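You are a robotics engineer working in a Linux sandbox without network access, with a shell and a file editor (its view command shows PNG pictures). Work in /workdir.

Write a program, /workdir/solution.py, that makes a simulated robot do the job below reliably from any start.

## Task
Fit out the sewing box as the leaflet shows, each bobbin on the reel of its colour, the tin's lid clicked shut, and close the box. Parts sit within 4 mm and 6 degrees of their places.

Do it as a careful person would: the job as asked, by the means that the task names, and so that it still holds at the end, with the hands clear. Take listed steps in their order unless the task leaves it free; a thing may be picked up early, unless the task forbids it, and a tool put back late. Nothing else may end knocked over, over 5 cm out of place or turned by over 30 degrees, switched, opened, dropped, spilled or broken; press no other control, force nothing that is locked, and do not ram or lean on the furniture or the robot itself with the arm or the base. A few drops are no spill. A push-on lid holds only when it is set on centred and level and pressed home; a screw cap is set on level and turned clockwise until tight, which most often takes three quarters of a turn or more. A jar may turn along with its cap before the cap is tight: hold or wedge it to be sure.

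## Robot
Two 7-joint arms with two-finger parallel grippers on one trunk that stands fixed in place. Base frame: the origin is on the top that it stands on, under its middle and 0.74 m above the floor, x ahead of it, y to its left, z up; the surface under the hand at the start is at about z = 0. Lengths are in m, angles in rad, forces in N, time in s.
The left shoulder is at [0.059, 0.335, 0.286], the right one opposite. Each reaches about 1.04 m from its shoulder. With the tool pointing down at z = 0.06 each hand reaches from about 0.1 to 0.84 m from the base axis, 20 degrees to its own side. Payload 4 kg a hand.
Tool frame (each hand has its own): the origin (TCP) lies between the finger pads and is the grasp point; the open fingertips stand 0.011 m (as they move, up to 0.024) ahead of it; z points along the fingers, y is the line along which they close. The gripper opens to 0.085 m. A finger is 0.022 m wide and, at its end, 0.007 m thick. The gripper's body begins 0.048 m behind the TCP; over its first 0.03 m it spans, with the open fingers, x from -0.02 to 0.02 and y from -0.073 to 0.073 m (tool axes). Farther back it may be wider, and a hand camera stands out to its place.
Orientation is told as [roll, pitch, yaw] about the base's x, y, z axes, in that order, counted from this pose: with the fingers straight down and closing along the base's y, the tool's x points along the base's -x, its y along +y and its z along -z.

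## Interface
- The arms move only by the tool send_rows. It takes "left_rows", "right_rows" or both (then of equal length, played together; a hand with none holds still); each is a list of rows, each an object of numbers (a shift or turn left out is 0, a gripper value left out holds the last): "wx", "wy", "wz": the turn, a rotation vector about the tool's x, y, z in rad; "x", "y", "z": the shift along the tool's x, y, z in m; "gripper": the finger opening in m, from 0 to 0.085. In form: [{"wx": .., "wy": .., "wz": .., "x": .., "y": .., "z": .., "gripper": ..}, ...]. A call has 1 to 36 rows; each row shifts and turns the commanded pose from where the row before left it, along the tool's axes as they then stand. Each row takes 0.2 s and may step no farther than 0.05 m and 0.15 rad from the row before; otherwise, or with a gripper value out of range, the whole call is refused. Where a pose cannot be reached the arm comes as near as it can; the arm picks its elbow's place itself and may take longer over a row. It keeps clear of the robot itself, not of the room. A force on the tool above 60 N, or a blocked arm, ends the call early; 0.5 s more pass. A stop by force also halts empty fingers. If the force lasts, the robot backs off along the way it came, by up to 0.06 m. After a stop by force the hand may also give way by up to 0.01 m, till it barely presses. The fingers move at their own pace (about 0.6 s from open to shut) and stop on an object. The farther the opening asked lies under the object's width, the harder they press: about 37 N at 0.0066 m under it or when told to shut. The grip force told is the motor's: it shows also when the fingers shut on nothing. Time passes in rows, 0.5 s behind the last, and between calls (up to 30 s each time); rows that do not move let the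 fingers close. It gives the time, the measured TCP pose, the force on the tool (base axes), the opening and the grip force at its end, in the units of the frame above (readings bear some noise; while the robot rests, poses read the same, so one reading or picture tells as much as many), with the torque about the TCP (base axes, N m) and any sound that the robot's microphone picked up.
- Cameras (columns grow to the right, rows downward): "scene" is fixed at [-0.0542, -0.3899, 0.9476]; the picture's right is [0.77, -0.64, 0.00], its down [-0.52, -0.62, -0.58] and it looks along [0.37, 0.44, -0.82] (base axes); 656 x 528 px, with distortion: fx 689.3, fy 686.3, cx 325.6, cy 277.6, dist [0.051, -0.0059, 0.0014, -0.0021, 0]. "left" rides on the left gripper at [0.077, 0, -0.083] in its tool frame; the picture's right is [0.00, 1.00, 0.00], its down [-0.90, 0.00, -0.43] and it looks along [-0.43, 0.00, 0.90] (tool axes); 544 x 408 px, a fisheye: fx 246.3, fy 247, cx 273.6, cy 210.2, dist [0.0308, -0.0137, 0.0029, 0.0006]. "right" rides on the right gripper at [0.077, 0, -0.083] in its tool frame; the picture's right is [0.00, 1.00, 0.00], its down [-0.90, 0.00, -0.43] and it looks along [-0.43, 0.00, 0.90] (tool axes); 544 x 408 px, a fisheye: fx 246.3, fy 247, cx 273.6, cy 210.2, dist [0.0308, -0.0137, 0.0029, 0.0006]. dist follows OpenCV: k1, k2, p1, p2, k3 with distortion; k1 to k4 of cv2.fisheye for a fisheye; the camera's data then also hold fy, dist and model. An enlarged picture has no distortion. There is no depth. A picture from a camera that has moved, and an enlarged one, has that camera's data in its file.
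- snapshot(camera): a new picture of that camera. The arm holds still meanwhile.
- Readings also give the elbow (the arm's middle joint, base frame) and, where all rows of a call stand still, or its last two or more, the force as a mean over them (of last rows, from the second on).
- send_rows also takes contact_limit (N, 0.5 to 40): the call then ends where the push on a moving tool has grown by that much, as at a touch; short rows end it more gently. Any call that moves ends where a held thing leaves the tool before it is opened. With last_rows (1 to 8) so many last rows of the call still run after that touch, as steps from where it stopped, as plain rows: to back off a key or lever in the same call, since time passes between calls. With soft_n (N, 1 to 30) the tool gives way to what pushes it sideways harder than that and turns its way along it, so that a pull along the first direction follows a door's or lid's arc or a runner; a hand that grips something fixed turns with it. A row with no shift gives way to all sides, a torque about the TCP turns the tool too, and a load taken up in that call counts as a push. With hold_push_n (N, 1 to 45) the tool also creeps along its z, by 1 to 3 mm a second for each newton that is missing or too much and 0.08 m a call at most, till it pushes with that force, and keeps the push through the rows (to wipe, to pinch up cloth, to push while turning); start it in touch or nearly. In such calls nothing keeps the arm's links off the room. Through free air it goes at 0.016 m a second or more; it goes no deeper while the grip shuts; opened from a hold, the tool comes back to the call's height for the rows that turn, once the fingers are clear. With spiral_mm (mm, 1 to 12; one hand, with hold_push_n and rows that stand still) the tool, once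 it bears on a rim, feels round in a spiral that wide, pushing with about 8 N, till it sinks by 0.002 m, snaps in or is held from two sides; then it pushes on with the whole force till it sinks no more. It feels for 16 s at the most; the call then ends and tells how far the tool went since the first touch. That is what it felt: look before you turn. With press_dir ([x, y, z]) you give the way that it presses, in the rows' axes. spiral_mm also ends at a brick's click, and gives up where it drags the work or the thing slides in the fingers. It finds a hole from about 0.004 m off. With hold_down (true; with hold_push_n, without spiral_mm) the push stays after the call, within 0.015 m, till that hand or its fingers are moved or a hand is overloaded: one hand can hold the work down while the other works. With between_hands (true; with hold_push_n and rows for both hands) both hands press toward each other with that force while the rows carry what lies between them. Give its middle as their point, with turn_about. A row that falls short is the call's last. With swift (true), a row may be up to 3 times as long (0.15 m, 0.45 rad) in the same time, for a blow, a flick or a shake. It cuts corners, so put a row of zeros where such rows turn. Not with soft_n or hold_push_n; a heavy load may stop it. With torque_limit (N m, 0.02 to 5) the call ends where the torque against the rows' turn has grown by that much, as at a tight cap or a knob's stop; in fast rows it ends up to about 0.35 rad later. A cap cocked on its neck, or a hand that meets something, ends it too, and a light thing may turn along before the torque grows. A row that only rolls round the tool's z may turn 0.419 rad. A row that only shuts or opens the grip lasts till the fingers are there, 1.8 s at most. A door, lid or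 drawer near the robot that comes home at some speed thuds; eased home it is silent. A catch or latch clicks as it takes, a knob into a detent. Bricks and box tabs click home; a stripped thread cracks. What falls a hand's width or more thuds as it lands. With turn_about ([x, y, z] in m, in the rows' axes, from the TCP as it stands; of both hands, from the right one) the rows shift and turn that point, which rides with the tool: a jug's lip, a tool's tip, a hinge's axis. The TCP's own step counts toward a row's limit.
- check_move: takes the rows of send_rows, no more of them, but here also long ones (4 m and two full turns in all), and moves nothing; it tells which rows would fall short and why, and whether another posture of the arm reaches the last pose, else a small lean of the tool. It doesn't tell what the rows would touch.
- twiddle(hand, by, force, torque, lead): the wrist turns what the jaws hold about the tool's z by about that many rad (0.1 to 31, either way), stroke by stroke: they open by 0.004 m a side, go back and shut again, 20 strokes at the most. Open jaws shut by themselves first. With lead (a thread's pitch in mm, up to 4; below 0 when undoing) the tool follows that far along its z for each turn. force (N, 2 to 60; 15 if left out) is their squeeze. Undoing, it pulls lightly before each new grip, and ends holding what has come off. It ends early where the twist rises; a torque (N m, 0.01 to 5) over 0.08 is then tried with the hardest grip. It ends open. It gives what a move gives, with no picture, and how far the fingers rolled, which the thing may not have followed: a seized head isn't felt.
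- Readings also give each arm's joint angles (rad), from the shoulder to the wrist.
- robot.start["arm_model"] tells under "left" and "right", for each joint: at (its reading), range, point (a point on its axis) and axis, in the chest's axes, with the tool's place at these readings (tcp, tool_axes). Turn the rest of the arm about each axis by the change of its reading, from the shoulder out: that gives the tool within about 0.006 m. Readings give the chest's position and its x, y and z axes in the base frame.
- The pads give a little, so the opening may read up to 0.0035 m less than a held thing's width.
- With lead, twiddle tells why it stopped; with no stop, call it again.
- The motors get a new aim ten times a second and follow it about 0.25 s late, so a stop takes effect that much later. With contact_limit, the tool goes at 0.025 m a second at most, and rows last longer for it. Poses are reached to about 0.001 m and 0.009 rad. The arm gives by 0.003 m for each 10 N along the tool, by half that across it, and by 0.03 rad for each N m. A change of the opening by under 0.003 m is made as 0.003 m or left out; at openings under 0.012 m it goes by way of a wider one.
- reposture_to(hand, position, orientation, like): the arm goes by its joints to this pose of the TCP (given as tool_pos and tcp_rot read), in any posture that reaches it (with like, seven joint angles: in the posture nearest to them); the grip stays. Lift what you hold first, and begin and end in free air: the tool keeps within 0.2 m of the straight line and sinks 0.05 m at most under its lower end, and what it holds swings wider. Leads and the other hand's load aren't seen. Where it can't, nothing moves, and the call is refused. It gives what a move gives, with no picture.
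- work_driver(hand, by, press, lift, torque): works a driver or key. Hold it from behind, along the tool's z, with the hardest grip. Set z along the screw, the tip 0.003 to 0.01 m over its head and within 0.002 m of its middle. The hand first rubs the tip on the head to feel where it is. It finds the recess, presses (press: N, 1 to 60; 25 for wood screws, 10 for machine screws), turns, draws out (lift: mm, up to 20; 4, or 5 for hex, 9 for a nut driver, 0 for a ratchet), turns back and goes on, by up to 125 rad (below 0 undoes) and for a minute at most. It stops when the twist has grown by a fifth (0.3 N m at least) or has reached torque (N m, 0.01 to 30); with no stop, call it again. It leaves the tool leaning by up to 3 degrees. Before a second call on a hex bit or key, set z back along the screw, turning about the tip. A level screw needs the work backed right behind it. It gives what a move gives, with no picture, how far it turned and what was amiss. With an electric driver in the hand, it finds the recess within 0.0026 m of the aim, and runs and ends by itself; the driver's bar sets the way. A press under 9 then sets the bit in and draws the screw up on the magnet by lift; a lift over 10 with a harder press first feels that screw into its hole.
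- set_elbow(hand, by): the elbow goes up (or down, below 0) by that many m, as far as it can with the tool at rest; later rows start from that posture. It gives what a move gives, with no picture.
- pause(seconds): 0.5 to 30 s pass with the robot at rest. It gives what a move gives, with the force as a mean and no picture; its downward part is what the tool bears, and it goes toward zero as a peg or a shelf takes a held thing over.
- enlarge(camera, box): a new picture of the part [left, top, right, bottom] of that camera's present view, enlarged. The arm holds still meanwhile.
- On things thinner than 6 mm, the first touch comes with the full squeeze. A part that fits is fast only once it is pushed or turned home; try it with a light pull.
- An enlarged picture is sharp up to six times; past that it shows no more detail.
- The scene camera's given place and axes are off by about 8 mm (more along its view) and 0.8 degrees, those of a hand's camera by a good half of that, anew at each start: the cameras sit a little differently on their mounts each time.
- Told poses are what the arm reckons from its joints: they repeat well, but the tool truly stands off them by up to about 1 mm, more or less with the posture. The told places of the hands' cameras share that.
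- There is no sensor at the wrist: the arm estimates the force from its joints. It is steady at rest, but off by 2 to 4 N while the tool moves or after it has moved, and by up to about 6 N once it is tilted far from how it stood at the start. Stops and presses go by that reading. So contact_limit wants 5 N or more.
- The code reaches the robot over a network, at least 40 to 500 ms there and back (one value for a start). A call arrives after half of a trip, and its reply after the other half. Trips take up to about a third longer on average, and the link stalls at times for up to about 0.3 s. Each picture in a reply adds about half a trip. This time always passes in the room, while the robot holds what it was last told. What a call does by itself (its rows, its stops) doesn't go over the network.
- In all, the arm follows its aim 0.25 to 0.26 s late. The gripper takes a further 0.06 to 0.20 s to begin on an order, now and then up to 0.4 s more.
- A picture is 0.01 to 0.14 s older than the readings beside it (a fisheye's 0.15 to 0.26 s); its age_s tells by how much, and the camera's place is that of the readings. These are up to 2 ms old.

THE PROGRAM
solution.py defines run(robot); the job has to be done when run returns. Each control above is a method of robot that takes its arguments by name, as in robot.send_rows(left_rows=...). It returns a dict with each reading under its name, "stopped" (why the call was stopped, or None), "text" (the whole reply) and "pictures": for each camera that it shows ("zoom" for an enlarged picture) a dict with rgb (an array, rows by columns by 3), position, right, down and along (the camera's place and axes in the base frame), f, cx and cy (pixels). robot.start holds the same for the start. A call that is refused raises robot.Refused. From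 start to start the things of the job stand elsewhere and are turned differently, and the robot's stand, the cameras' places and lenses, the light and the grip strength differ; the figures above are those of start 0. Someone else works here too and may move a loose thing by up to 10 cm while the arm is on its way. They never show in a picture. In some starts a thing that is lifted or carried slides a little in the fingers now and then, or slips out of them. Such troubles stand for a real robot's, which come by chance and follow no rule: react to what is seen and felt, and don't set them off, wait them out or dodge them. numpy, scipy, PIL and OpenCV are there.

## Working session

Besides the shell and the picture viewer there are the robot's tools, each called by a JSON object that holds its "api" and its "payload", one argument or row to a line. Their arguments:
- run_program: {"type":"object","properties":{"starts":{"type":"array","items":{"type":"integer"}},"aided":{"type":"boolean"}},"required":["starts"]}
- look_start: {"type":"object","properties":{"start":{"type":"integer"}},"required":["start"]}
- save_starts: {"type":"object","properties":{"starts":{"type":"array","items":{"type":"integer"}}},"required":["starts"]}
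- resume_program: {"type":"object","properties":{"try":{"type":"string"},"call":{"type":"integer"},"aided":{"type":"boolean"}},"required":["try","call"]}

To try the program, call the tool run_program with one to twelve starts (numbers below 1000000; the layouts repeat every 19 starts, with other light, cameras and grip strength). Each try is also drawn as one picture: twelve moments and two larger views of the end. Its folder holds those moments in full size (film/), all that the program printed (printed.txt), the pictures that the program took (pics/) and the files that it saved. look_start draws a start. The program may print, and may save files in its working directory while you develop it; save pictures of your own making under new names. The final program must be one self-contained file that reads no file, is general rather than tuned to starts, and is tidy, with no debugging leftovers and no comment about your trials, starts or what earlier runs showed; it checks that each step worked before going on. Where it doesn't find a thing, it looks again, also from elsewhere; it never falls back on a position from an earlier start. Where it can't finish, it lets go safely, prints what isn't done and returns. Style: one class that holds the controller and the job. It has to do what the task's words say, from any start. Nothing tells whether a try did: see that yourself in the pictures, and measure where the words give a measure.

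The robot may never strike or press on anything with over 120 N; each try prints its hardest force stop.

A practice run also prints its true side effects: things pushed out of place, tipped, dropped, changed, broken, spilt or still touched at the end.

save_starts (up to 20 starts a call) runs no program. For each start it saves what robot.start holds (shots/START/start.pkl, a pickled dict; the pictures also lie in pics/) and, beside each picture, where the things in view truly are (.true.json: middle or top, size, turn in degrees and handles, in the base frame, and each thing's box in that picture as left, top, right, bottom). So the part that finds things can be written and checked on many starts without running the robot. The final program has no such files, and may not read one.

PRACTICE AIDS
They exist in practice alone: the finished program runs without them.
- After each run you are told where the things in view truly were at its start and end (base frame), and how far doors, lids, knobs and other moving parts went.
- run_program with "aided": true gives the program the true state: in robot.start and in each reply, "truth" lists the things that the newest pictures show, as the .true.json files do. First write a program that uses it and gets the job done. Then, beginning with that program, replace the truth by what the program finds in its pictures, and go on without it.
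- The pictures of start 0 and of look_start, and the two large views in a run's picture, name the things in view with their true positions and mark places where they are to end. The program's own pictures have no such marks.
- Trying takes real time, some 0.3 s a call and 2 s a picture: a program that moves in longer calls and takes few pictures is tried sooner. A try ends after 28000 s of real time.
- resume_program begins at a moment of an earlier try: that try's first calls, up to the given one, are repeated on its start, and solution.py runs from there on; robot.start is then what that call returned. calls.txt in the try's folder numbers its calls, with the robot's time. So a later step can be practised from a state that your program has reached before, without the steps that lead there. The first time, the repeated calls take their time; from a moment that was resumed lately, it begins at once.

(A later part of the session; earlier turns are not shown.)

```bash
cd /workdir && cat parts/5_move.py parts/6_plan.py
```

```text
    # Moving

    def tool(self, hand):
        return tool_at([*self.state[f"{hand}_tool_pos"], *self.state[f"{hand}_tcp_rot"]])

    def opening(self, hand):
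        return self.state[f"{hand}_gripper_width"]

    def pose(self, hand):
        tool = self.tool(hand)
        return pose_of(tool, middle_yaw(hand, tool) - SIDE[hand] * self.state[f"{hand}_joint angles"][6])

    def rows(self, hand, way, length, angle):
        tools = [tool_at(pose) for pose in steps([self.aimed[hand], *way], length, angle)]
        changes = [inv(a) @ b for a, b in zip(tools, tools[1:])]
        return [dict(zip(ROW, map(float, [*change[:3, 3], *Rotation.from_matrix(change[:3, :3]).as_rotvec()])))
                for change in changes]

    def send(self, hand, rows, goal=None, **options):
        """Plays rows that lead to the goal; returns why the robot stopped, if it did.

        The arm meets its aim only roughly, so a small difference between the two counts but in part.
        """
        self.state = self.robot.send_rows(**{f"{hand}_rows": rows}, **options)
        self.dbg('send', hand, len(rows), options)  #dbg
        self.aimed[hand] = self.pose(hand)
        if goal is not None:
            miss = goal - self.aimed[hand]
            miss[2] *= not self.state["stopped"]
            self.aimed[hand] += 0.7 * np.clip(miss, -ROUGH, ROUGH)
        if self.held:
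            self.held.thing.pose = self.tool(self.held.hand) @ self.held.grip
            if self.opening(self.held.hand) < self.held.opening - 2.5 * MM:
                thing, self.held = self.held.thing, None
                raise RuntimeError(f"the {thing.name} has slipped out of the fingers")
        return self.state["stopped"]

    def move(self, hand, way, length=0.04, opening=None):
        """Follows a way through free air and comes to rest."""
        poses = steps([self.aimed[hand], *way], length, 0.13)[1:]
        for first in range(0, len(poses), 35):
            piece = poses[first:first + 35]
            rows = self.rows(hand, piece, 1, 1) + [STILL]
            if opening is not None:
                rows[0]["gripper"] = float(opening)
            if self.send(hand, rows, piece[-1]):
                raise RuntimeError(f"the {hand} arm was stopped: {self.state['stopped']}")
            if norm(self.pose(hand)[:3] - piece[-1][:3]) > 0.012:
                raise RuntimeError(f"the {hand} arm fell short of its goal")

    def feel(self, hand, goal, length, force=7):
        """Goes to a pose in steps of this length; returns whether it touched something on the way."""
        rows = self.rows(hand, [goal], max(length, norm((goal - self.aimed[hand])[:3]) / 34), 0.05)
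        return bool(self.send(hand, rows + [STILL], goal, contact_limit=force))

    def push_down(self, hand, force, **options):
        self.send(hand, [STILL] * 3, self.aimed[hand] - UP, hold_push_n=force,
                  press_dir=(-self.tool(hand)[2, :3]).tolist(), **options)

    def set_fingers(self, hand, opening):
        self.send(hand, [{"gripper": float(np.clip(opening, 0, 0.085))}, STILL], self.aimed[hand])

    def reaches(self, hand, way):
        """Asks the robot whether the arm can follow this way."""
        text = self.robot.check_move(**{f"{hand}_rows": self.rows(hand, way, 0.3, 1.0)[:36]})["text"]
        self.dbg('check', hand, text)  #dbg
        return "every row is in reach" in text

    def travel(self, hand, goal, opening=None):
        """Takes a hand to a pose on a clear way, after parking the other one."""
        for other in SIDE:
            if other != hand and norm(self.pose(other)[:3] - PARK[other][:3]) > 0.02:
                self.move(other, self.way_to(other, np.array(PARK[other])))
        self.move(hand, self.way_to(hand, np.array(goal, float)), opening=opening)

    def way_to(self, hand, goal):
        load = self.held if self.held and self.held.hand == hand else None
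        way = self.route(hand, self.pose(hand), goal, self.obstacles(load and load.thing), load)
        if way is None:
            raise RuntimeError(f"the {hand} hand has no clear way")
        return way

    def stand_ready(self, hand):
        """Lifts an empty hand and gives its arm the plain posture, with the elbow up and the wrist unwound."""
        pose = self.aimed[hand] = self.pose(hand)
        self.move(hand, [pose + max(0, HIGH - pose[2]) * UP], opening=0.085)
        goal = np.array([0.42, SIDE[hand] * 0.28, HIGH + 0.03, 0, 0, SIDE[hand] * 0.8])
        bearing = arm(hand, tool_at(goal))[0]
        like = [-SIDE[hand] * bearing, 0.4, 0, 1.5, 0, 1.3, np.pi - SIDE[hand] * (goal[5] - bearing)]
        self.state = self.robot.reposture_to(hand=hand, position=goal[:3].tolist(), orientation=goal[3:].tolist(),
                                             like=[float(angle) for angle in like])
        self.aimed[hand] = self.pose(hand)
        self.dbg('send', hand, 'reposture', {})  #dbg

    # Planning

    def obstacles(self, but=None):
        """Points that cover all that a hand must keep clear of."""
        fence = self.grid(0.025, (0, 0.6), (-0.8, 0.8)).reshape(-1, 3)
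        return np.vstack([TRUNK.surface, self.sheets, self.clutter, fence[:, [2, 1, 0]] + [0.70, 0, 0],
                          fence[:, [1, 2, 0]] + [0, self.wall, 0],
                          *(moved(thing.pose, thing.shape.surface) for thing in self.known(but))])

    @staticmethod
    def clearance(solids, place, points, enough=0.025):
        """How far the solids keep from the points."""
        points = moved(inv(place), points)
        low, high = (solids[:, :3] - solids[:, 3:6]).min(0), (solids[:, :3] + solids[:, 3:6]).max(0)
        points = points[((points > low - enough) & (points < high + enough)).all(1)]
        return distance(solids, points).min(initial=enough)

    def room(self, pose, points, load=None, opening=0.085):
        """How far a hand and its load keep from the points."""
        tool = tool_at(pose)
        room = self.clearance(gripper(load.thing.width if load else opening), tool, points)
        return min(room, self.clearance(load.thing.shape.solids, tool @ load.grip, points)) if load else room

    def route(self, hand, start, goal, points, load=None):
        """The shortest of some simple ways between two poses that is within reach and keeps clear."""
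        ways = [[goal]]
        for height in (0.16, 0.24, HIGH):
            up, over = (pose + max(0, height - pose[2]) * UP for pose in (start, goal))
            twist = np.mean([pose[5] - middle_yaw(hand, tool_at(pose)) for pose in (start, goal)])
            ways += [[up, over, goal], [up, goal], [over, goal]]
            for x, y in ((0.33, 0.0), (0.38, 0.25), (0.33, 0.48), (0.28, -0.15)):
                via = np.r_[x, SIDE[hand] * y, (up + over)[2:] / 2]
                via[5] = middle_yaw(hand, tool_at(via)) + twist
                ways += [[up, via, over, goal], [via, over, goal], [up, via, goal]]
        ways.sort(key=lambda way: norm(np.diff([start, *way], axis=0)[:, :3], axis=1).sum())
        ends = [(pose[:3], self.room(pose, points, load) - MM) for pose in (start, goal)]
        limit = max(1, strain(hand, start), strain(hand, goal)) + 0.01
        for margin in (0.024, 0.008):
            for way in ways:
                poses = steps([start, *way], 0.02, 0.15)
                if all(strain(hand, pose) < limit for pose in poses) and all(
                        self.room(pose, points, load) > min(margin, *(room + 0.05 * norm(pose[:3] - end)
                                                                      for end, room in ends)) for pose in poses):
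                    return way
        return None

    @staticmethod
    def holds(thing, tilt):
        """Tool frames that hold a thing, in its own frame; a tilted pad meets it with its lower corner."""
        pad = DOWN @ frame(7 * MM * np.sign(tilt), 0, -fingertip(thing.width))
        return [frame(shift, 0, tip + 4 * MM * abs(np.sin(tilt)), pitch=tilt) @ pad
                for tip, shift in product(thing.tips, thing.shifts)]

    def stances(self, thing, place, hold, points, spare):
        """For each hand the turns about the thing's axis at which it can take this hold there, best first."""
        found = {hand: [] for hand in SIDE}
        points = points[norm(points[:, :2] - place[:2, 3], axis=1) < 0.15 + points[:, 2]]
        solids = gripper(thing.width + spare)
        for turn in np.pi * (np.array([0.5, -0.5]) if thing.plan else np.arange(24) / 12):
            tool = place @ frame(yaw=turn) @ hold
            lowest = moved(tool, np.array([[x * MM, 0, fingertip(thing.width)] for x in (-11, 11)]))[:, 2].min()
            near = points[points[:, 2] > lowest - 3 * MM]
            room = min(self.clearance(solids[:-2], tool, near, 0.012), self.clearance(solids[-2:], tool, near) - 0.004)
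            for hand in SIDE if room > MM else ():
                pose = pose_of(tool, middle_yaw(hand, tool))
                effort = max(strain(hand, pose), strain(hand, backed(pose, HOVER)))
                if effort < 1:
                    found[hand].append(Record(turn=turn, pose=pose, room=room, cost=effort ** 2 + 4 * MM / room))
        return {hand: sorted(options, key=lambda option: option.cost) for hand, options in found.items()}

    def options(self, thing, target, tilt):
        """Ways to take a thing to the target with the tool tilted by this much, each with a cost."""
        points, found = self.obstacles(thing), []
        for rank, hold in enumerate(self.holds(thing, tilt)):
            picks = self.stances(thing, thing.pose, hold, points, SPARE)
            puts = self.stances(thing, target, hold, points, RELEASE)
            for hand in SIDE:
                busy = norm(self.pose(hand)[:3] - PARK[hand][:3]) > 0.02
                for pick, put in product(picks[hand][:6], puts[hand][:6]):
                    if thing.symmetric or pick.turn == put.turn:
                        cost = (pick.cost + put.cost + 0.15 * rank + 3 * abs(tilt) - 0.1 * busy
                                + 0.04 * (abs(pick.pose[5] - put.pose[5]) + abs(pick.pose[5] - self.pose(hand)[5])))
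                        found.append(Record(hand=hand, hold=frame(yaw=put.turn) @ hold, spin=pick.turn - put.turn,
                                            pick=pick.pose, put=put.pose, cost=cost, room=min(pick.room, put.room)))
        return found

    @staticmethod
    def way_out(pose):
        """How a thing is lifted: straight up at first, then back along the fingers."""
        return [pose + 0.025 * UP, backed(pose + 0.025 * UP, HOVER - 0.015)]

    @staticmethod
    def above(pose, target):
        """The pose that holds a thing over its target, clear of all that the box holds."""
        return pose + max(0.03, 0.105 - target[2, 3]) * UP

    def workable(self, thing, target, plan):
        """Whether the whole way of a plan is clear and within the arm's reach."""
        hand, load = plan.hand, Record(thing=thing, grip=inv(plan.hold))
        points, hover, out = self.obstacles(thing), backed(plan.pick, HOVER), self.way_out(plan.pick)
        over, leave = self.above(plan.put, target), backed(plan.put, HOVER)
        sweeps = (([hover, plan.pick], None, SPARE), (out, load, 0), ([over, plan.put], None, 0),
                  ([plan.put, leave], None, RELEASE))
        if any(self.room(pose, points, carried, thing.width + spare) < MM
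               for way, carried, spare in sweeps for pose in steps(way, 0.015, 1)):
            self.dbg('sweep', [round(min(self.room(pose, points, carried, thing.width + spare) for pose in steps(way, 0.015, 1)), 4) for way, carried, spare in sweeps])  #dbg
            return False
        there = self.route(hand, self.pose(hand), hover, self.obstacles())
        across = there and self.route(hand, out[-1], over, points, load)
        self.dbg('routes', there and len(there), across and len(across))  #dbg
        return bool(across) and self.reaches(hand, [*there, plan.pick, *out, *across, plan.put, leave])

    def plan(self, thing, target, tilts=(0, 0.25, 0.5, 0.75)):
        """The best way to take a thing to the target, with as little tilt as will do; None if there is none."""
        found = []
        for tilt in tilts:
            found += [plan for signed in {tilt, -tilt} for plan in self.options(thing, target, signed)]
            found.sort(key=lambda plan: plan.cost)
            failed = []
            for plan in found:
                if plan.cost > 3 + 4 * tilt and tilt < tilts[-1]:
                    break
                if not any(other.hand == plan.hand and norm(other.pick - plan.pick) + norm(other.put - plan.put) < 0.2
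                           for other in failed):
                    self.dbg('plan', thing.name, plan.hand, np.round(plan.pick, 3), np.round(plan.put, 3), round(plan.cost, 2), round(plan.room, 4))  #dbg
                    if self.workable(thing, target, plan):
                        return plan
                    failed.append(plan)
                    plan.cost = np.inf
                if len(failed) > 7:
                    break
            found = [plan for plan in found if plan.cost < np.inf]
        return None

    def free_spots(self, thing):
        """Places on the table where a thing can stand for a while, the roomiest within easy reach first."""
        cells = self.grid(0.02, (0.2, 0.5), (-0.2, 0.25)).reshape(-1, 3)
        room = cKDTree(self.obstacles(thing)[:, :2]).query(cells[:, :2])[0]
        spots = []
        for index in np.argsort(0.1 * norm(cells - [0.33, 0, 0], axis=1) - np.minimum(room, 0.08)):
            clear = room[index] > norm(thing.shape.surface[:, :2], axis=1).max() + 0.012
            if clear and all(norm(cells[index] - spot[:3, 3]) > 0.06 for spot in spots):
                spots.append(frame(*cells[index]))
        return spots[:3]
```

```bash
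cd /workdir && cat parts/7_job.py; cat dev/dbg.txt; cat build.py res.py exp.py
```

```text
    # The job

    def survey(self):
        """Overlooks the table with both hands' cameras and finds all that stands on it."""
        views = []
        for hand, stations in STATIONS.items():
            for x, y, yaw in stations:
                self.travel(hand, (x, y, HIGH, 0, 0, yaw), 0.085)
                views += [self.enlarge(hand, (left, 8, left + 260, 268)) for left in (22, 262)]
        self.add_layers(views)
        self.dbg('survey', views)  #dbg
        if not self.gauge:
            self.box.pose = self.flat_candidates(self.box, views, [])[0]
            self.add_gauge(views)
            self.find_box(views)
            for view in self.gauge:
                view.box = self.box.pose
            for hand in reversed(SIDE):
                self.tune(hand)
        self.find_box(views)
        self.study(views)
        lid = self.parts[-1]
        if lid.pose is not None:
            self.wall = max(self.wall, moved(lid.pose, lid.shape.surface)[:, 1].max() + 0.006)

    def tune(self, hand):
        """Calibrates a hand's camera more closely, from low over the box."""
        views = []
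        for twist in (-2.0, -0.7, 0.7, 2.0):
            pose = np.r_[self.box.pose[:2, 3], 0.13, 0, 0, 0]
            pose[5] = middle_yaw(hand, tool_at(pose)) + SIDE[hand] * twist
            pose[:2] += 0.05 * np.array([np.cos(pose[5]), np.sin(pose[5])])
            self.travel(hand, pose)
            views.append(self.look_at(hand, self.box))
        self.add_gauge(views)

    def track(self, thing, views, spread, reach):
        """Corrects the pose of a thing and takes along all that sits in or on it."""
        before = thing.pose
        support = self.fit(thing, views, spread, reach)
        if support < 0.45:
            thing.pose = before
            raise RuntimeError(f"the {thing.name} isn't where it was")
        carried = [thing]
        for other in self.parts:
            if other.done and any(other.base is base for base in carried):
                other.pose = thing.pose @ inv(before) @ other.pose
                carried.append(other)

    def pick(self, thing, plan):
        hand = plan.hand
        self.travel(hand, backed(plan.pick, HOVER), thing.width + SPARE)
        thing.pose = thing.pose @ frame(yaw=plan.spin)
        self.track(thing, [self.look_at(hand, thing)], self.sliding(thing), 0.004)
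        goal = pose_of(thing.pose @ plan.hold, plan.pick[5])
        self.move(hand, [backed(goal, 0.055)], 0.02)
        if self.feel(hand, goal, 0.005) and norm((self.pose(hand) - goal)[:3]) > 0.003:
            raise RuntimeError(f"something is in the way of the grip on the {thing.name}")
        self.set_fingers(hand, 0)
        if not thing.width - 4.5 * MM < self.opening(hand) < thing.width + 3 * MM:
            raise RuntimeError(f"the grip on the {thing.name} has failed")
        shift = moved(inv(self.tool(hand)), thing.pose[:3, 3])[1] * self.tool(hand)[:3, 1]
        thing.pose = frame(*-shift) @ thing.pose
        self.fit(thing, [self.look_at(hand, thing)], (0.001, 0.001, 0, 0, 0, 0.01 if thing.plan else 0), 0.002)
        self.held = Record(thing=thing, hand=hand, grip=inv(self.tool(hand)) @ thing.pose, opening=self.opening(hand))
        self.move(hand, self.way_out(self.aimed[hand]), 0.015)

    @staticmethod
    def sliding(thing):
        """How a thing that stands on something may be off its known pose."""
        return (0.002, 0.002, 0, 0, 0, 0.02) if thing.plan else (0.002, 0.002)

    def check_grip(self):
        """Looks how the held thing now sits between the pads."""
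        held = self.held
        tool = self.tool(held.hand)
        support = self.fit(held.thing, [self.look_at(held.hand, held.thing)], (0.001, 0, 0.003, 0, 0.02), 0.003, tool)
        held.thing.pose = tool @ held.grip

    def aim(self, thing, hand):
        """Looks where the thing's place now is."""
        views = [self.look_at(hand, self.box)]
        self.track(self.box, views, (0.002, 0.002, 0.001, 0, 0, 0.01), 0.004)
        if thing.base is not self.box:
            self.track(thing.base, views, self.sliding(thing.base), 0.002)
        return thing.base.pose @ thing.place

    def face(self, spot, bearings, height=0.12):
        """Takes a hand to where its camera looks at a spot along one of the bearings; returns the hand."""
        points, found = self.obstacles(), []
        for hand, bearing in product(SIDE, bearings):
            tool = frame(*spot[:2], height, yaw=bearing) @ frame(-0.35 * height) @ DOWN
            pose = pose_of(tool, middle_yaw(hand, tool))
            if strain(hand, pose) < 0.95 and self.room(pose, points) > 0.012:
                found.append((strain(hand, pose) + norm(pose[:3] - self.pose(hand)[:3]), hand, pose))
        if not found:
            return None
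        _, hand, pose = min(found, key=lambda option: option[0])
        self.travel(hand, pose, 0.085)
        return hand

    def find_notch(self, thing):
        """Looks at a short divider from its sides and turns its frame so that the notch is at the right end."""
        lead = 0
        for turn in (0, np.pi):
            hand = self.face(thing.pose[:3, 3], heading(thing.pose) + turn + np.array([-0.2, 0, 0.2]))
            if hand:
                view = self.look_at(hand, thing)
                self.track(thing, [view], self.sliding(thing), 0.004)
                ends = [self.align([view], NOTCH, lambda _, view: inv(self.camera(view)) @ thing.pose @ frame(yaw=end),
                                   [0], [4], self.known(but=thing))[1][0] for end in (0, np.pi)]
                lead += np.nan_to_num(ends[0] - ends[1])
                self.dbg('notch', np.round(ends, 2))  #dbg
            if abs(lead) > 0.25:
                break
        thing.pose = thing.pose @ frame(yaw=np.pi * (lead < 0))

    def lower(self, hand, goal, entry):
        """Lowers the held thing to the goal, gently past its entry; where it catches, it feels its way."""
        inside = max(entry - 0.01, 0)
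        if not self.feel(hand, goal + inside * UP, 0.001) and inside:
            self.feel(hand, goal, 0.002)
        for options in ({}, {"spiral_mm": 2}, {}, {"spiral_mm": 3}):
            self.dbg('lower', np.round((self.pose(hand) - goal) * 1000, 1))  #dbg
            if self.pose(hand)[2] < goal[2] + 0.002:
                break
            self.push_down(hand, 9, **options)
        return self.pose(hand)[2] < goal[2] + 0.002

    def put(self, thing, plan):
        hand = plan.hand
        self.travel(hand, self.above(plan.put, thing.base.pose @ thing.place))
        self.check_grip()
        goal = pose_of(self.aim(thing, hand) @ inv(self.held.grip), plan.put[5])
        if thing.plan:
            self.move(hand, [goal + (thing.entry + 0.006) * UP], 0.015)
            goal = pose_of(self.aim(thing, hand) @ inv(self.held.grip), plan.put[5])
        self.move(hand, [goal + (thing.entry + 0.004) * UP], 0.015)
        if thing.name == "tin lid":
            self.feel(hand, goal, 0.001)
            self.push_down(hand, 30)
            self.dbg('lower', np.round((self.pose(hand) - goal) * 1000, 1))  #dbg
        elif not self.lower(hand, goal, thing.entry):
            raise RuntimeError(f"the {thing.name} doesn't go home")
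        self.release(hand)
        thing.pose = thing.base.pose @ thing.place
        self.fit(thing, [self.look_at(hand, thing)], self.sliding(thing), 0.003)
        self.dbg('placed', np.round((inv(thing.base.pose @ thing.place) @ thing.pose)[:3, 3] * 1000, 1))  #dbg
        thing.done = True

    def release(self, hand):
        thing, self.held = self.held.thing, None
        self.set_fingers(hand, thing.width + RELEASE)
        self.move(hand, [backed(self.aimed[hand], HOVER)], 0.015)

    def set_aside(self, thing):
        """Takes a thing that is hard to get at to a free place."""
        for spot in self.free_spots(thing):
            plan = self.plan(thing, spot)
            if plan:
                self.pick(thing, plan)
                self.travel(plan.hand, self.above(plan.put, spot))
                goal = pose_of(spot @ inv(self.held.grip), plan.put[5])
                self.move(plan.hand, [goal + 0.012 * UP], 0.02)
                self.feel(plan.hand, goal - MM * UP, 0.001)
                self.release(plan.hand)
                thing.pose = frame(*thing.pose[:2, 3], yaw=heading(thing.pose))
                return
        raise RuntimeError(f"no hand can get at the {thing.name}")

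    def fit_in(self, thing):
        self.dbg('part', thing.name)  #dbg
        if thing.pose is None:
            raise RuntimeError(f"the {thing.name} is not to be seen")
        if not thing.symmetric:
            self.find_notch(thing)
        plan = self.plan(thing, thing.base.pose @ thing.place)
        if plan is None:
            self.set_aside(thing)
            plan = self.plan(thing, thing.base.pose @ thing.place)
        self.pick(thing, plan)
        self.put(thing, plan)

    def run(self):
        if not self.dbg('resume'):  #dbg
            for hand in SIDE:
                self.stand_ready(hand)
            self.survey()
        for thing in self.parts:
            for attempt in range(2):
                if thing.done or not (thing.base is self.box or thing.base.done):
                    break
                try:
                    self.fit_in(thing)
                except (RuntimeError, self.robot.Refused) as trouble:
                    print(self.state["time"], trouble)
                    self.dbg('TROUBLE', trouble)  #dbg
                    if self.held:
                        return
                    for hand in SIDE:
                        self.move(hand, [self.aimed[hand] + max(0, 0.2 - self.aimed[hand][2]) * UP])
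                    if "slipped" in str(trouble):
                        spot, views = thing.pose[:3, 3], []
                        thing.pose = None
                        for bearing in (0, 1.57, 3.14, 4.71):
                            hand = self.face(spot, bearing + np.array([-0.5, 0, 0.5]), 0.2)
                            views += [self.enlarge(hand, (left, 8, left + 260, 268)) for left in (22, 262) if hand]
                        self.dbg('survey', views)  #dbg
                        self.dbg('part', 'after slip')  #dbg
                        break
                    self.survey()
        for hand in SIDE:
            self.travel(hand, PARK[hand])
#DBGMETHOD


def run(robot):
    SewingBox(robot).run()

    def dbg(self, kind, *a):
        import pickle, os, time
        if not hasattr(self, '_d'):
            self._d = Record(n=0, t0=time.time(), log=open('log.txt', 'w', buffering=1), saved=0)
        d = self._d
        np.set_printoptions(suppress=True, linewidth=200)
        if kind == 'resume':
            if RESUME is None:
                return False
            self.__dict__.update(pickle.loads(RESUME))
            for t, u in zip([self.box, *self.parts], [leaflet()[0], *leaflet()[1]]):
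                t.__dict__.update({k: v for k, v in vars(u).items() if k not in ('pose', 'done', 'base')})
            self.aimed = {h: self.pose(h) for h in SIDE}
            return True
        if kind == 'send':
            h, s = a[0], self.state
            extra = ' | '.join(l for l in s['text'].split('\n') if l.strip() and not l.startswith(('left_', 'right_', 'chest', 'time', 'stopped in', 'left joints allow', 'right joints allow')))
            print(f"   [{s['time']:.1f}] {h[0]} {a[1]} { {k[:6]: v for k, v in a[2].items() if k != 'press_dir'} or ''}", np.round(self.pose(h), 4), 'F', s[h + '_ft_force'], 'w', s[h + '_gripper_width'],
                  'STOP ' + str(s['stopped'])[11:].replace('the force on the tool changed by as much as was asked', 'touch').split('; the commanded')[0] if s['stopped'] else '', extra[:400], file=d.log)
            return
        if kind == 'survey':
            pickle.dump(([Record(**{k: (v if k != 'image' else None) for k, v in vars(w).items() if k not in ('tint', 'slant')},
                                 jpg=cv2.imencode('.jpg', np.clip(w.image * 255 + .5, 0, 255).astype(np.uint8), [cv2.IMWRITE_JPEG_QUALITY, 98, cv2.IMWRITE_JPEG_SAMPLING_FACTOR, cv2.IMWRITE_JPEG_SAMPLING_FACTOR_444])[1]) for w in a[0]], self.mount), open(f'survey{d.saved}.pkl', 'wb'))
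            d.saved += 1
            return
        if kind == 'part':
            keep = {k: v for k, v in vars(self).items() if k not in ('robot', 'state', '_d', 'gauge')}
            shapes = [t.shape for t in (self.box, *self.parts)]
            for t in (self.box, *self.parts): t.shape = None
            keep['gauge'] = [0]
            open(f"state_{self.state['time']:07.1f}.pkl", 'wb').write(pickle.dumps(keep))
            for t, s in zip((self.box, *self.parts), shapes): t.shape = s
            print(f"=== {a[0]} t={self.state['time']:.1f} real={time.time() - d.t0:.0f}", file=d.log)
            return
        if kind == 'fit':
            thing, views, others, values, support = a
            if len(views) > 3:
                return
            d.n += 1
            print(f'  fit#{d.n}', thing.name, values, support, 'at', np.round(thing.pose[:3, 3] * 1000, 1), round(np.degrees(heading(thing.pose)) - 90, 2), file=d.log)
            for k, v in enumerate(views):
                e = self.visible_edges(v, thing.shape, thing.pose, others)
                im = np.clip(v.image * (200 / max(np.percentile(v.image, 95), .2)), 0, 255).astype(np.uint8)
                for u in self.project(v, moved(inv(self.camera(v)) @ thing.pose, e[:, :3]))[0]:
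                    cv2.circle(im, (int(u[0] * 16), int(u[1] * 16)), 14, (0, 255, 255), -1, cv2.LINE_AA, 4)
                cv2.imwrite(f'f{d.n:03d}{"abc"[k] if k else ""}.jpg', im[..., ::-1])
            return
        if kind == 'check':
            a = (a[0], 'ok' if 'every row is in reach' in a[1] else a[1][:400])
        print(' ', kind, *a, file=d.log)
"""python3 build.py [final] [resume=STATE.pkl] -> solution.py"""
import glob,sys,re
src=''.join(open(f).read() for f in sorted(glob.glob('/workdir/parts/*.py')))
if 'final' in sys.argv:
    out=[];dedent=None
    for l in src.split('\n'):
        ind=len(l)-len(l.lstrip())
        if dedent is not None:
            if l.strip() and ind<=dedent: dedent=None
            elif l.strip(): l=l[4:]
        if l.endswith('#dbg'):
            if l.split('  #dbg')[0].rstrip().endswith(':'): dedent=ind
            continue
        if l!='#DBGMETHOD': out.append(l)
    src='\n'.join(out)
else:
    res=[a[7:] for a in sys.argv if a.startswith('resume=')]
    src=src.replace('#DBGMETHOD\n',open('/workdir/dev/dbg.txt').read())+'\nRESUME = '+(repr(open(res[0],'rb').read()) if res else 'None')+'\n'
compile(src,'solution.py','exec')
open('/workdir/solution.py','w').write(src); print(src.count('\n'),'lines')
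"""python3 res.py RUN [index|name]: lists states, or builds a resume solution and prints the call number"""
import sys,glob,re,subprocess
run=glob.glob(f'/workdir/runs/{sys.argv[1]}*')[0]
calls=open(run+'/calls.txt').read().split('\n')
S=sorted(glob.glob(run+'/state_*.pkl'))
log=open(run+'/log.txt',errors='ignore').read()
names={float(t):n for n,t in re.findall(r'=== (.*) t=([\d.]+)',log)}
def call(t):
    best=None
    for c in calls:
        m=re.match(r'\s*(\d+)\D+?([\d.]+) ?s',c)
        if m and float(m[2])<=t+0.051 and ('send_rows' in c or 'reposture' in c): best=int(m[1])
    return best
for i,f in enumerate(S):
    t=float(f[-11:-4]); n=names.get(t,'?')
    if len(sys.argv)<3: print(i,t,n,call(t))
    elif sys.argv[2]==str(i) or sys.argv[2]==n:
        subprocess.run(['python3','/workdir/build.py','resume='+f]); print(run.split('/')[-1],'call',call(t),n); break
"""python3 exp.py FILE [resume=..]: builds a debug solution whose run() is FILE's"""
import sys,subprocess
subprocess.run(['python3','/workdir/build.py',*sys.argv[2:]])
open('/workdir/solution.py','a').write('\n'+open(sys.argv[1]).read())
```

```bash
cd /workdir && ls runs | tail -20; for s in 2 4; do echo "--- start $s"; grep -n "===\|TROUBLE" runs/013_start$s/log.txt; done
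```

```text
002_start0
003_start0
004_start0
005_start0
006_start0
007_start10
007_start11
007_start12
007_start4
008_start0
009_start0
010_start0
011_start0
012_start0
013_start1
013_start2
013_start3
013_start4
--- start 2
57:=== long divider t=106.6 real=211
81:=== left short divider t=167.7 real=241
111:  TROUBLE the left short divider doesn't go home
--- start 4
57:=== long divider t=100.1 real=200
81:=== left short divider t=157.9 real=229
108:=== right short divider t=192.6 real=254
138:  TROUBLE the right short divider doesn't go home
```

View /workdir/start0/pics/000_scene.png

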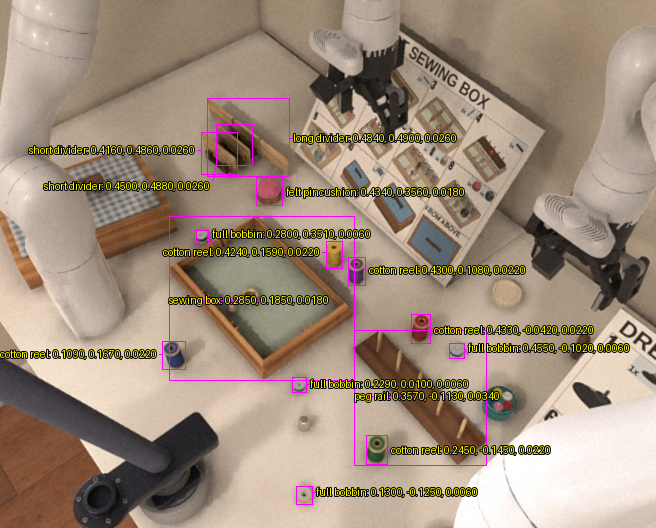

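```bash
cd /workdir && sed -n 81,112p runs/013_start2/log.txt | cut -c1-260; echo; sed -n 108,139p runs/013_start4/log.txt | cut -c1-260
```

```text
=== left short divider t=167.7 real=241
   [172.2] l 16  [ 0.4405  0.4934  0.1201 -0.002  -0.002   2.803 ] F [0.1, 2.7, -1.2] w 0.0847  
  fit#7 left short divider [0.1 1.  0.  0.  0.  3.2] [0.77] at [401.6 506.    6. ] 81.93
  notch [0.5  0.06]
  plan left short divider left [ 0.402  0.507  0.052  0.    -0.25   1.43 ] [ 0.252  0.231  0.055  0.    -0.25   3.073] 1.68 0.0088
  routes 1 1
  check left ok
   [176.7] l 14  [ 0.3987  0.4873  0.1299 -0.002  -0.25    1.433 ] F [-0.8, 0.9, -1.4] w 0.0177  
  fit#8 left short divider [-0.3 -0.6  0.   0.   0.  -0.4] [0.87] at [401.9 506.6   6. ] 81.91
   [178.5] l 3  [ 0.4001  0.4934  0.1049  0.     -0.25    1.433 ] F [-1.8, 2.6, -0.2] w 0.0177  
   [181.7] l 12 {'contac': 7} [ 0.4017  0.5071  0.0518  0.     -0.25    1.433 ] F [0.4, 0.6, -1.0] w 0.0177  
   [183.3] l 2  [ 0.4017  0.5072  0.0519 -0.002  -0.249   1.426 ] F [0.0, 0.6, -0.3] w 0.0048  
  fit#9 left short divider [ 0.6 -0.1  0.   0.   0.  -0.7] [0.82] at [401.1 506.8   6. ] 81.87
   [186.1] l 8  [ 0.3995  0.4915  0.14   -0.     -0.249   1.426 ] F [-1.3, 1.3, -0.6] w 0.0048  
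   [189.7] l 14  [ 0.2519  0.2311  0.1512 -0.002  -0.253   3.072 ] F [0.5, 2.7, -0.9] w 0.0048  
  fit#10 left short divider [  2.5   0.   -8.6   0.  -33.6] [0.44] at [255.2 230.3 113. ] -183.82
  fit#11 box [ 0.2  0.3 -0.8  0.   0.  -0.2] [0.82] at [280.2 189.6  -0.5] -93.92
   [192.3] l 5  [ 0.2527  0.2322  0.099  -0.002  -0.25    3.07  ] F [0.1, 1.5, -0.9] w 0.0048  
  fit#12 box [ 0.4 -0.2  0.3  0.   0.   0.3] [0.84] at [280.6 189.4  -0.2] -93.9
   [194.0] l 2  [ 0.2526  0.2322  0.0983 -0.002  -0.25    3.07  ] F [0.2, 1.4, -0.6] w 0.0048  
   [198.0] l 16 {'contac': 7} [ 0.2533  0.2321  0.0843 -0.002  -0.25    3.07  ] F [-1.1, 1.4, -1.9] w 0.0048  
   [200.8] l 17 {'contac': 7} [ 0.253   0.2317  0.0709 -0.002  -0.25    3.072 ] F [0.1, 0.3, -1.8] w 0.0048 STOP row 10 (left hand): touch 
  lower [ 0.3 -0.3 16.9  0.  -1.   1.4]
   [202.2] l 3 {'hold_p': 9} [ 0.252   0.2318  0.0677 -0.002  -0.248   3.072 ] F [-1.3, -0.4, 3.8] w 0.0048  
  lower [-0.7 -0.2 13.7  0.   1.   1.4]
   [204.9] l 3 {'hold_p': 9, 'spiral': 2} [ 0.2507  0.2316  0.0615 -0.002  -0.248   3.07  ] F [-0.5, 1.2, -1.1] w 0.0048 STOP row 3 (left hand): it sank and bears again, or is held from two sides the left tool went since the first touch: [-0.0015, -0.0002, -0.
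  lower [-2.  -0.4  7.5  0.   1.  -0.6]
   [206.2] l 3 {'hold_p': 9} [ 0.2508  0.2317  0.0611 -0.002  -0.248   3.07  ] F [-1.8, 1.2, 10.5] w 0.0048  
  lower [-1.9 -0.3  7.1  0.   1.  -0.6]
   [212.9] l 3 {'hold_p': 9, 'spiral': 3} [ 0.25    0.231   0.0608 -0.012  -0.251   3.081 ] F [0.7, -3.7, -0.3] w 0.0048 STOP row 3 (left hand): it sank and bears again, or is held from two sides the left tool went since the first touch: [-0.0005, -0.0007, -0.
  TROUBLE the left short divider doesn't go home

=== right short divider t=192.6 real=254
   [195.2] l 8  [ 0.465   0.4107  0.12   -0.004   0.      3.131 ] F [-1.6, -0.5, -0.2] w 0.0853  
  fit#14 right short divider [ 1.2 -1.7  0.   0.   0.  -1.7] [0.79] at [421.2 412.3   6. ] -259.17
  notch [0.71 0.31]
  plan right short divider left [0.421 0.412 0.05  0.    0.    1.76 ] [0.255 0.145 0.052 0.    0.    3.142] 1.04 0.012
  routes 1 1
  check left ok
   [198.8] l 12  [ 0.4214  0.412   0.1304 -0.002   0.      1.759 ] F [-0.4, -1.1, -0.6] w 0.0169  
  fit#15 right short divider [-0.5 -0.2  0.   0.   0.  -1.8] [0.77] at [421.6 412.5   6. ] -259.27
   [200.4] l 3  [0.421  0.4126 0.1051 0.     0.002  1.761 ] F [0.4, -0.8, 1.4] w 0.0169  
   [203.4] l 12 {'contac': 7} [ 0.4218  0.4122  0.0499 -0.002   0.      1.761 ] F [-0.7, -0.9, 0.4] w 0.0169  
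   [204.8] l 2  [ 0.4218  0.4122  0.0498 -0.002   0.      1.761 ] F [-0.6, -0.8, 0.3] w 0.0047  
  fit#16 right short divider [ 0.2 -0.6  0.   0.   0.  -2.1] [0.75] at [421.5 413.    6. ] -259.4
   [207.4] l 8  [ 0.4211  0.4125  0.1403 -0.002   0.      1.761 ] F [-0.7, 0.6, -2.7] w 0.0047  
   [210.5] l 12  [ 0.2541  0.1459  0.1495  0.002  -0.005   3.135 ] F [0.2, 2.0, -0.5] w 0.0047  
  fit#17 right short divider [-1.2  0.   9.1  0.  24. ] [0.77] at [252.8 145.6  96.6] -180.67
  fit#18 box [0.2 0.2 0.1 0.  0.  0.5] [0.86] at [285.4 185.5  -0.2] -89.92
   [212.8] l 5  [ 0.2562  0.1456  0.0983 -0.005  -0.001   3.1482] F [-1.4, 1.0, -0.9] w 0.0047  
  fit#19 box [ 0.  -0.9  0.1  0.   0.  -1.5] [0.85] at [285.4 184.6  -0.1] -90.01
   [214.2] l 2  [ 0.256   0.1444  0.0959 -0.004  -0.003   3.1482] F [-0.2, 0.5, -0.7] w 0.0047  
   [217.8] l 15 {'contac': 7} [ 0.2558  0.1447  0.0824 -0.004  -0.003   3.1482] F [-0.3, 1.3, 1.8] w 0.0047  
   [221.7] l 17 {'contac': 7} [ 0.2559  0.1451  0.0574  0.     -0.006   3.1472] F [-1.1, 0.7, 1.1] w 0.0047 STOP row 16 (left hand): touch 
  lower [-0.2  0.3  5.4  2.  -6.   0.6]
   [222.9] l 3 {'hold_p': 9} [ 0.2562  0.145   0.0571  0.     -0.01    3.1452] F [-1.7, 1.8, 9.0] w 0.0047  
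  lower [  0.1   0.2   5.1   2.  -10.   -1.4]
   [239.8] l 3 {'hold_p': 9, 'spiral': 2} [0.256  0.1444 0.0571 0.005  0.004  3.1572] F [-3.8, -4.5, 7.5] w 0.0052  the left tool went since the first touch: [-0.0004, -0.0008, -0.0002]
  lower [-0.1 -0.4  5.1  7.   4.  10.6]
   [241.1] l 3 {'hold_p': 9} [0.256  0.1444 0.0571 0.005  0.004  3.1572] F [-3.8, -4.4, 7.5] w 0.0052  
  lower [-0.1 -0.4  5.1  7.   4.  10.6]
   [257.9] l 3 {'hold_p': 9, 'spiral': 3} [0.2561 0.1452 0.0568 0.007  0.002  3.14  ] F [0.6, -1.5, 8.4] w 0.0052  the left tool went since the first touch: [0.0001, 0.0008, -0.0003]
  TROUBLE the right short divider doesn't go home
```

```bash
cd /workdir && python3 dev/mont.py cols=3 size=520 runs/013_start2/f009.jpg runs/013_start2/f010.jpg runs/013_start2/f012.jpg runs/013_start4/f016.jpg runs/013_start4/f017.jpg runs/013_start4/f019.jpg; cat dev/mont.py; cat dev/off.py
```

```text
import sys
from PIL import Image, ImageDraw
def mont(files,out='/tmp/a.png',cols=3,rot=True,size=544):
    rows=(len(files)+cols-1)//cols
    W=Image.new('RGB',(size*cols,size*rows))
    for k,f in enumerate(files):
        im=Image.open(f).convert('RGB')
        if rot: im=im.rotate(180)
        if max(im.size)!=size: im=im.resize((size,im.size[1]*size//im.size[0]))
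        ImageDraw.Draw(im).text((3,3),f.split('/')[-1],fill=(255,255,0))
        W.paste(im,((k%cols)*size,(k//cols)*size))
    W.save(out)
if __name__=='__main__':
    a=sys.argv[1:]; kw={}
    while '=' in a[0]:
        k,v=a.pop(0).split('='); kw[k]=v if k=='out' else int(v)
    mont(a,**kw)
"""offline harness: builds the class from parts and loads saved survey pictures"""
import pickle,glob,json,os,sys,time
import numpy as np, cv2
W='/workdir/'
def source():
    s=''
    for f in sorted(glob.glob(W+'parts/*.py')):
        t=open(f).read()
        if os.path.basename(f).startswith('3_') and 'class SewingBox' not in s: s+='class SewingBox:\n'
        s+=t
    return s
exec(compile(source(),'core','exec'))
MOUNT=frame(0.077,0,-0.083); c,s_=0.9022,0.4314; MOUNT[:3,:3]=Rotation.from_matrix(np.array([[0,1,0],[-c,0,-s_],[-s_,0,c]]).T).as_matrix()
def blank():
    b=SewingBox.__new__(SewingBox); b.mount={h:MOUNT for h in SIDE}; b.correction={h:np.eye(4) for h in SIDE}; b.opening=lambda h:0.085; b.box,b.parts=leaflet(); b.white,b.gauge,b.mistaken={},[],[]; b.sheets=b.clutter=np.zeros((0,3)); b.held=None; b.dbg=lambda k,*a:(k!='fit') and print(k,*a); return b
def loadv(b,path,hand=None):
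    p=pickle.load(open(path,'rb')); n=os.path.basename(path)[:-4]; v=b.make_view(hand or ('left' if n[0]=='l' else 'right'),p); v.name=n; v.rgb=p['rgb']; return v
def survey(b,run): return [loadv(b,f) for f in sorted(glob.glob(W+f'runs/{run}/[lr][0-9][ab].pkl'))]
def truth(n):
    out={}
    for f in glob.glob(W+f'shots/{n%19}/pics/*.true.json'):
        t=json.load(open(f)); 
        for o in (t if isinstance(t,list) else t.get('things',t)): out[(o['name'],tuple(o['centre']))]=o
    return list(out.values())
def overlay(b,v,items,crop=None,size=400):
    im=v.rgb if hasattr(v,'rgb') else (v.image*255).astype(np.uint8); pts=[]
    for form,pose,others in items:
        e=b.visible_edges(v,form,pose,others); pts.append(b.project(v,moved(inv(b.camera(v))@pose,e[:,:3]))[0])
    pts=np.vstack(pts)
    if crop and len(pts): lo,hi=pts.min(0)-crop,pts.max(0)+crop
    else: lo,hi=np.zeros(2),np.array(im.shape[1::-1],float)
    s=size/max(hi-lo); o=cv2.warpAffine(im,np.array([[s,0,-lo[0]*s],[0,s,-lo[1]*s]]),(size,size),flags=cv2.INTER_CUBIC)
    o=np.clip(o*(200/max(np.percentile(o,95),60)),0,255).astype(np.uint8)
    for u in (pts-lo)*s: cv2.circle(o,(int(u[0]*16),int(u[1]*16)),12,(0,255,255),-1,cv2.LINE_AA,4)
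    return np.ascontiguousarray(o[::-1,::-1])
def label(im,t): cv2.putText(im,t,(3,13),cv2.FONT_HERSHEY_SIMPLEX,0.42,(255,255,0),1,cv2.LINE_AA); return im
def sheet(ims,cols=4,out='/tmp/a.png'):
    h=max(i.shape[0] for i in ims);w=max(i.shape[1] for i in ims);S=np.zeros((h*((len(ims)+cols-1)//cols),w*cols,3),np.uint8)
    for k,i in enumerate(ims): S[k//cols*h:k//cols*h+i.shape[0],k%cols*w:k%cols*w+i.shape[1]]=i
    cv2.imwrite(out,S[...,::-1])
def loadsurvey(run,k=0):
    V,m=pickle.load(open(W+f'runs/{run}/survey{k}.pkl','rb'))
    for i,v in enumerate(V): v.image=cv2.imdecode(v.jpg,1).astype(np.float32)/255; v.name=str(i)
    return V
def loadstate(run,k=0):
    b=blank(); f=sorted(glob.glob(W+f'runs/{run}/state_*.pkl'))[k]; b.__dict__.update(pickle.load(open(f,'rb')))
    for t,u in zip([b.box,*b.parts],[leaflet()[0],*leaflet()[1]]): t.__dict__.update({k:v for k,v in vars(u).items() if k not in('pose','done','base')})
    return b
```

View /tmp/a.png

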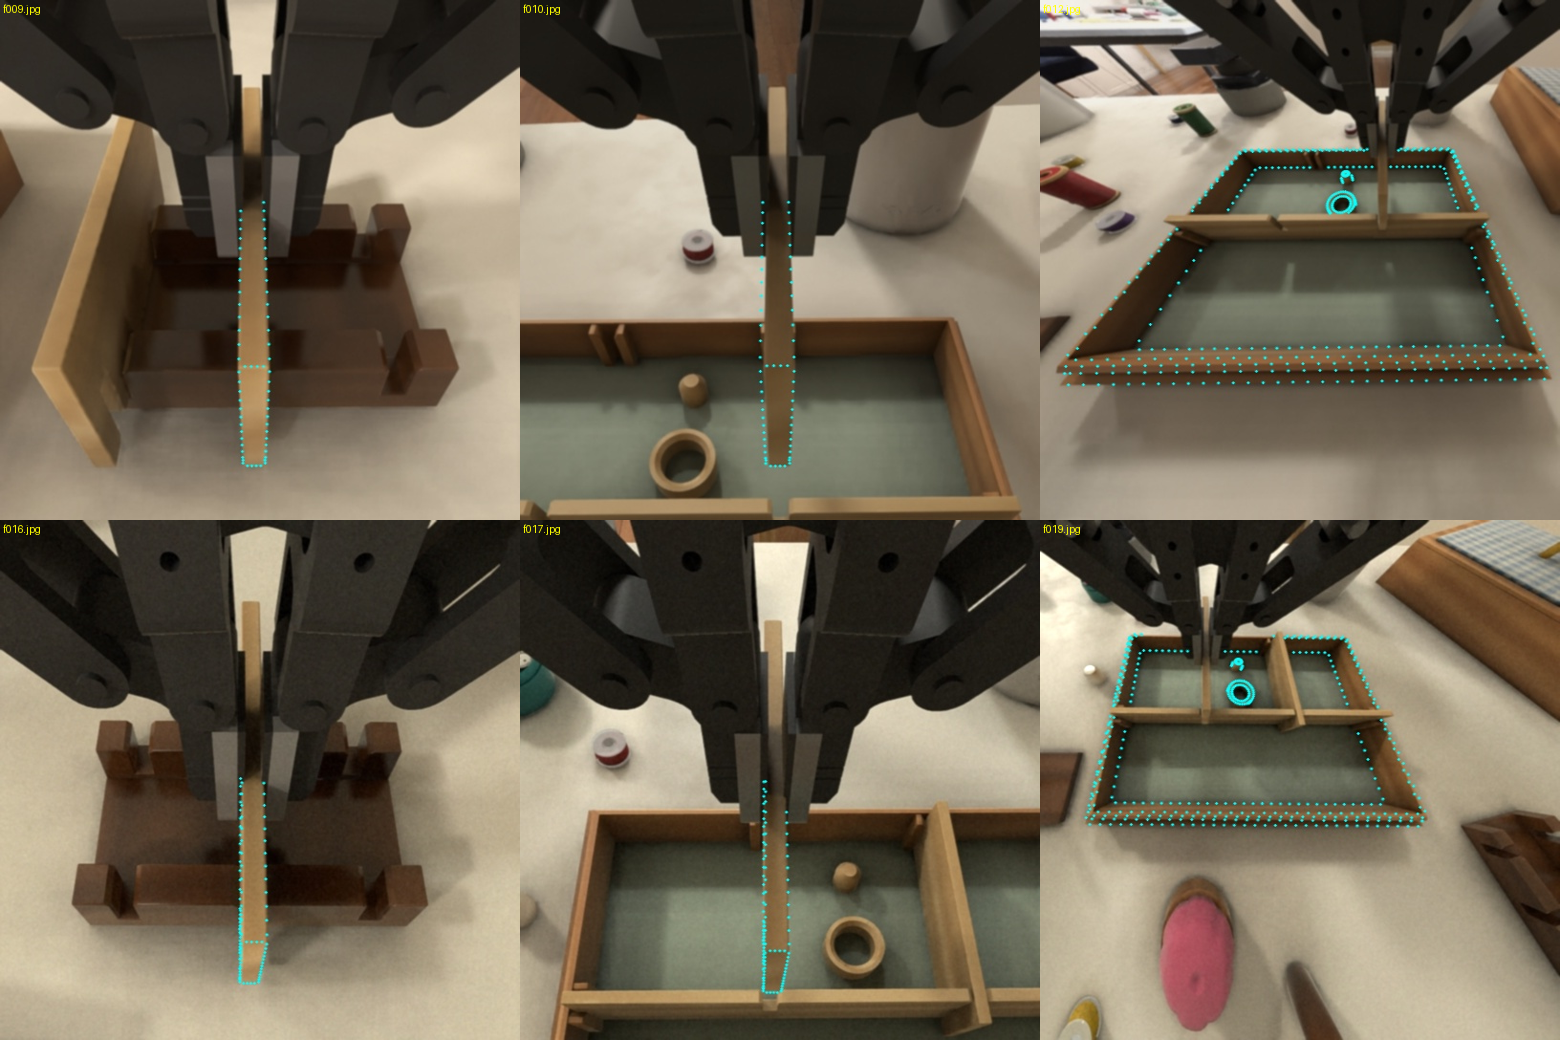

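```bash
cd /workdir && ls runs/013_start2 | grep -v "^f0" | head -30; ls runs/013_start2/film; python3 dev/mont.py cols=2 size=600 runs/013_start2/f007.jpg runs/013_start2/f008.jpg; cp /tmp/a.png /tmp/b.png
```

```text
calls.txt
film
film.png
log.txt
pics
printed.txt
solution.py
state_00106.6.pkl
state_00167.7.pkl
survey0.pkl
00_0s.png
01_13s.png
02_26s.png
03_40s.png
04_56s.png
05_76s.png
06_99s.png
07_137s.png
08_153s.png
09_173s.png
10_194s.png
11_213s.png
```

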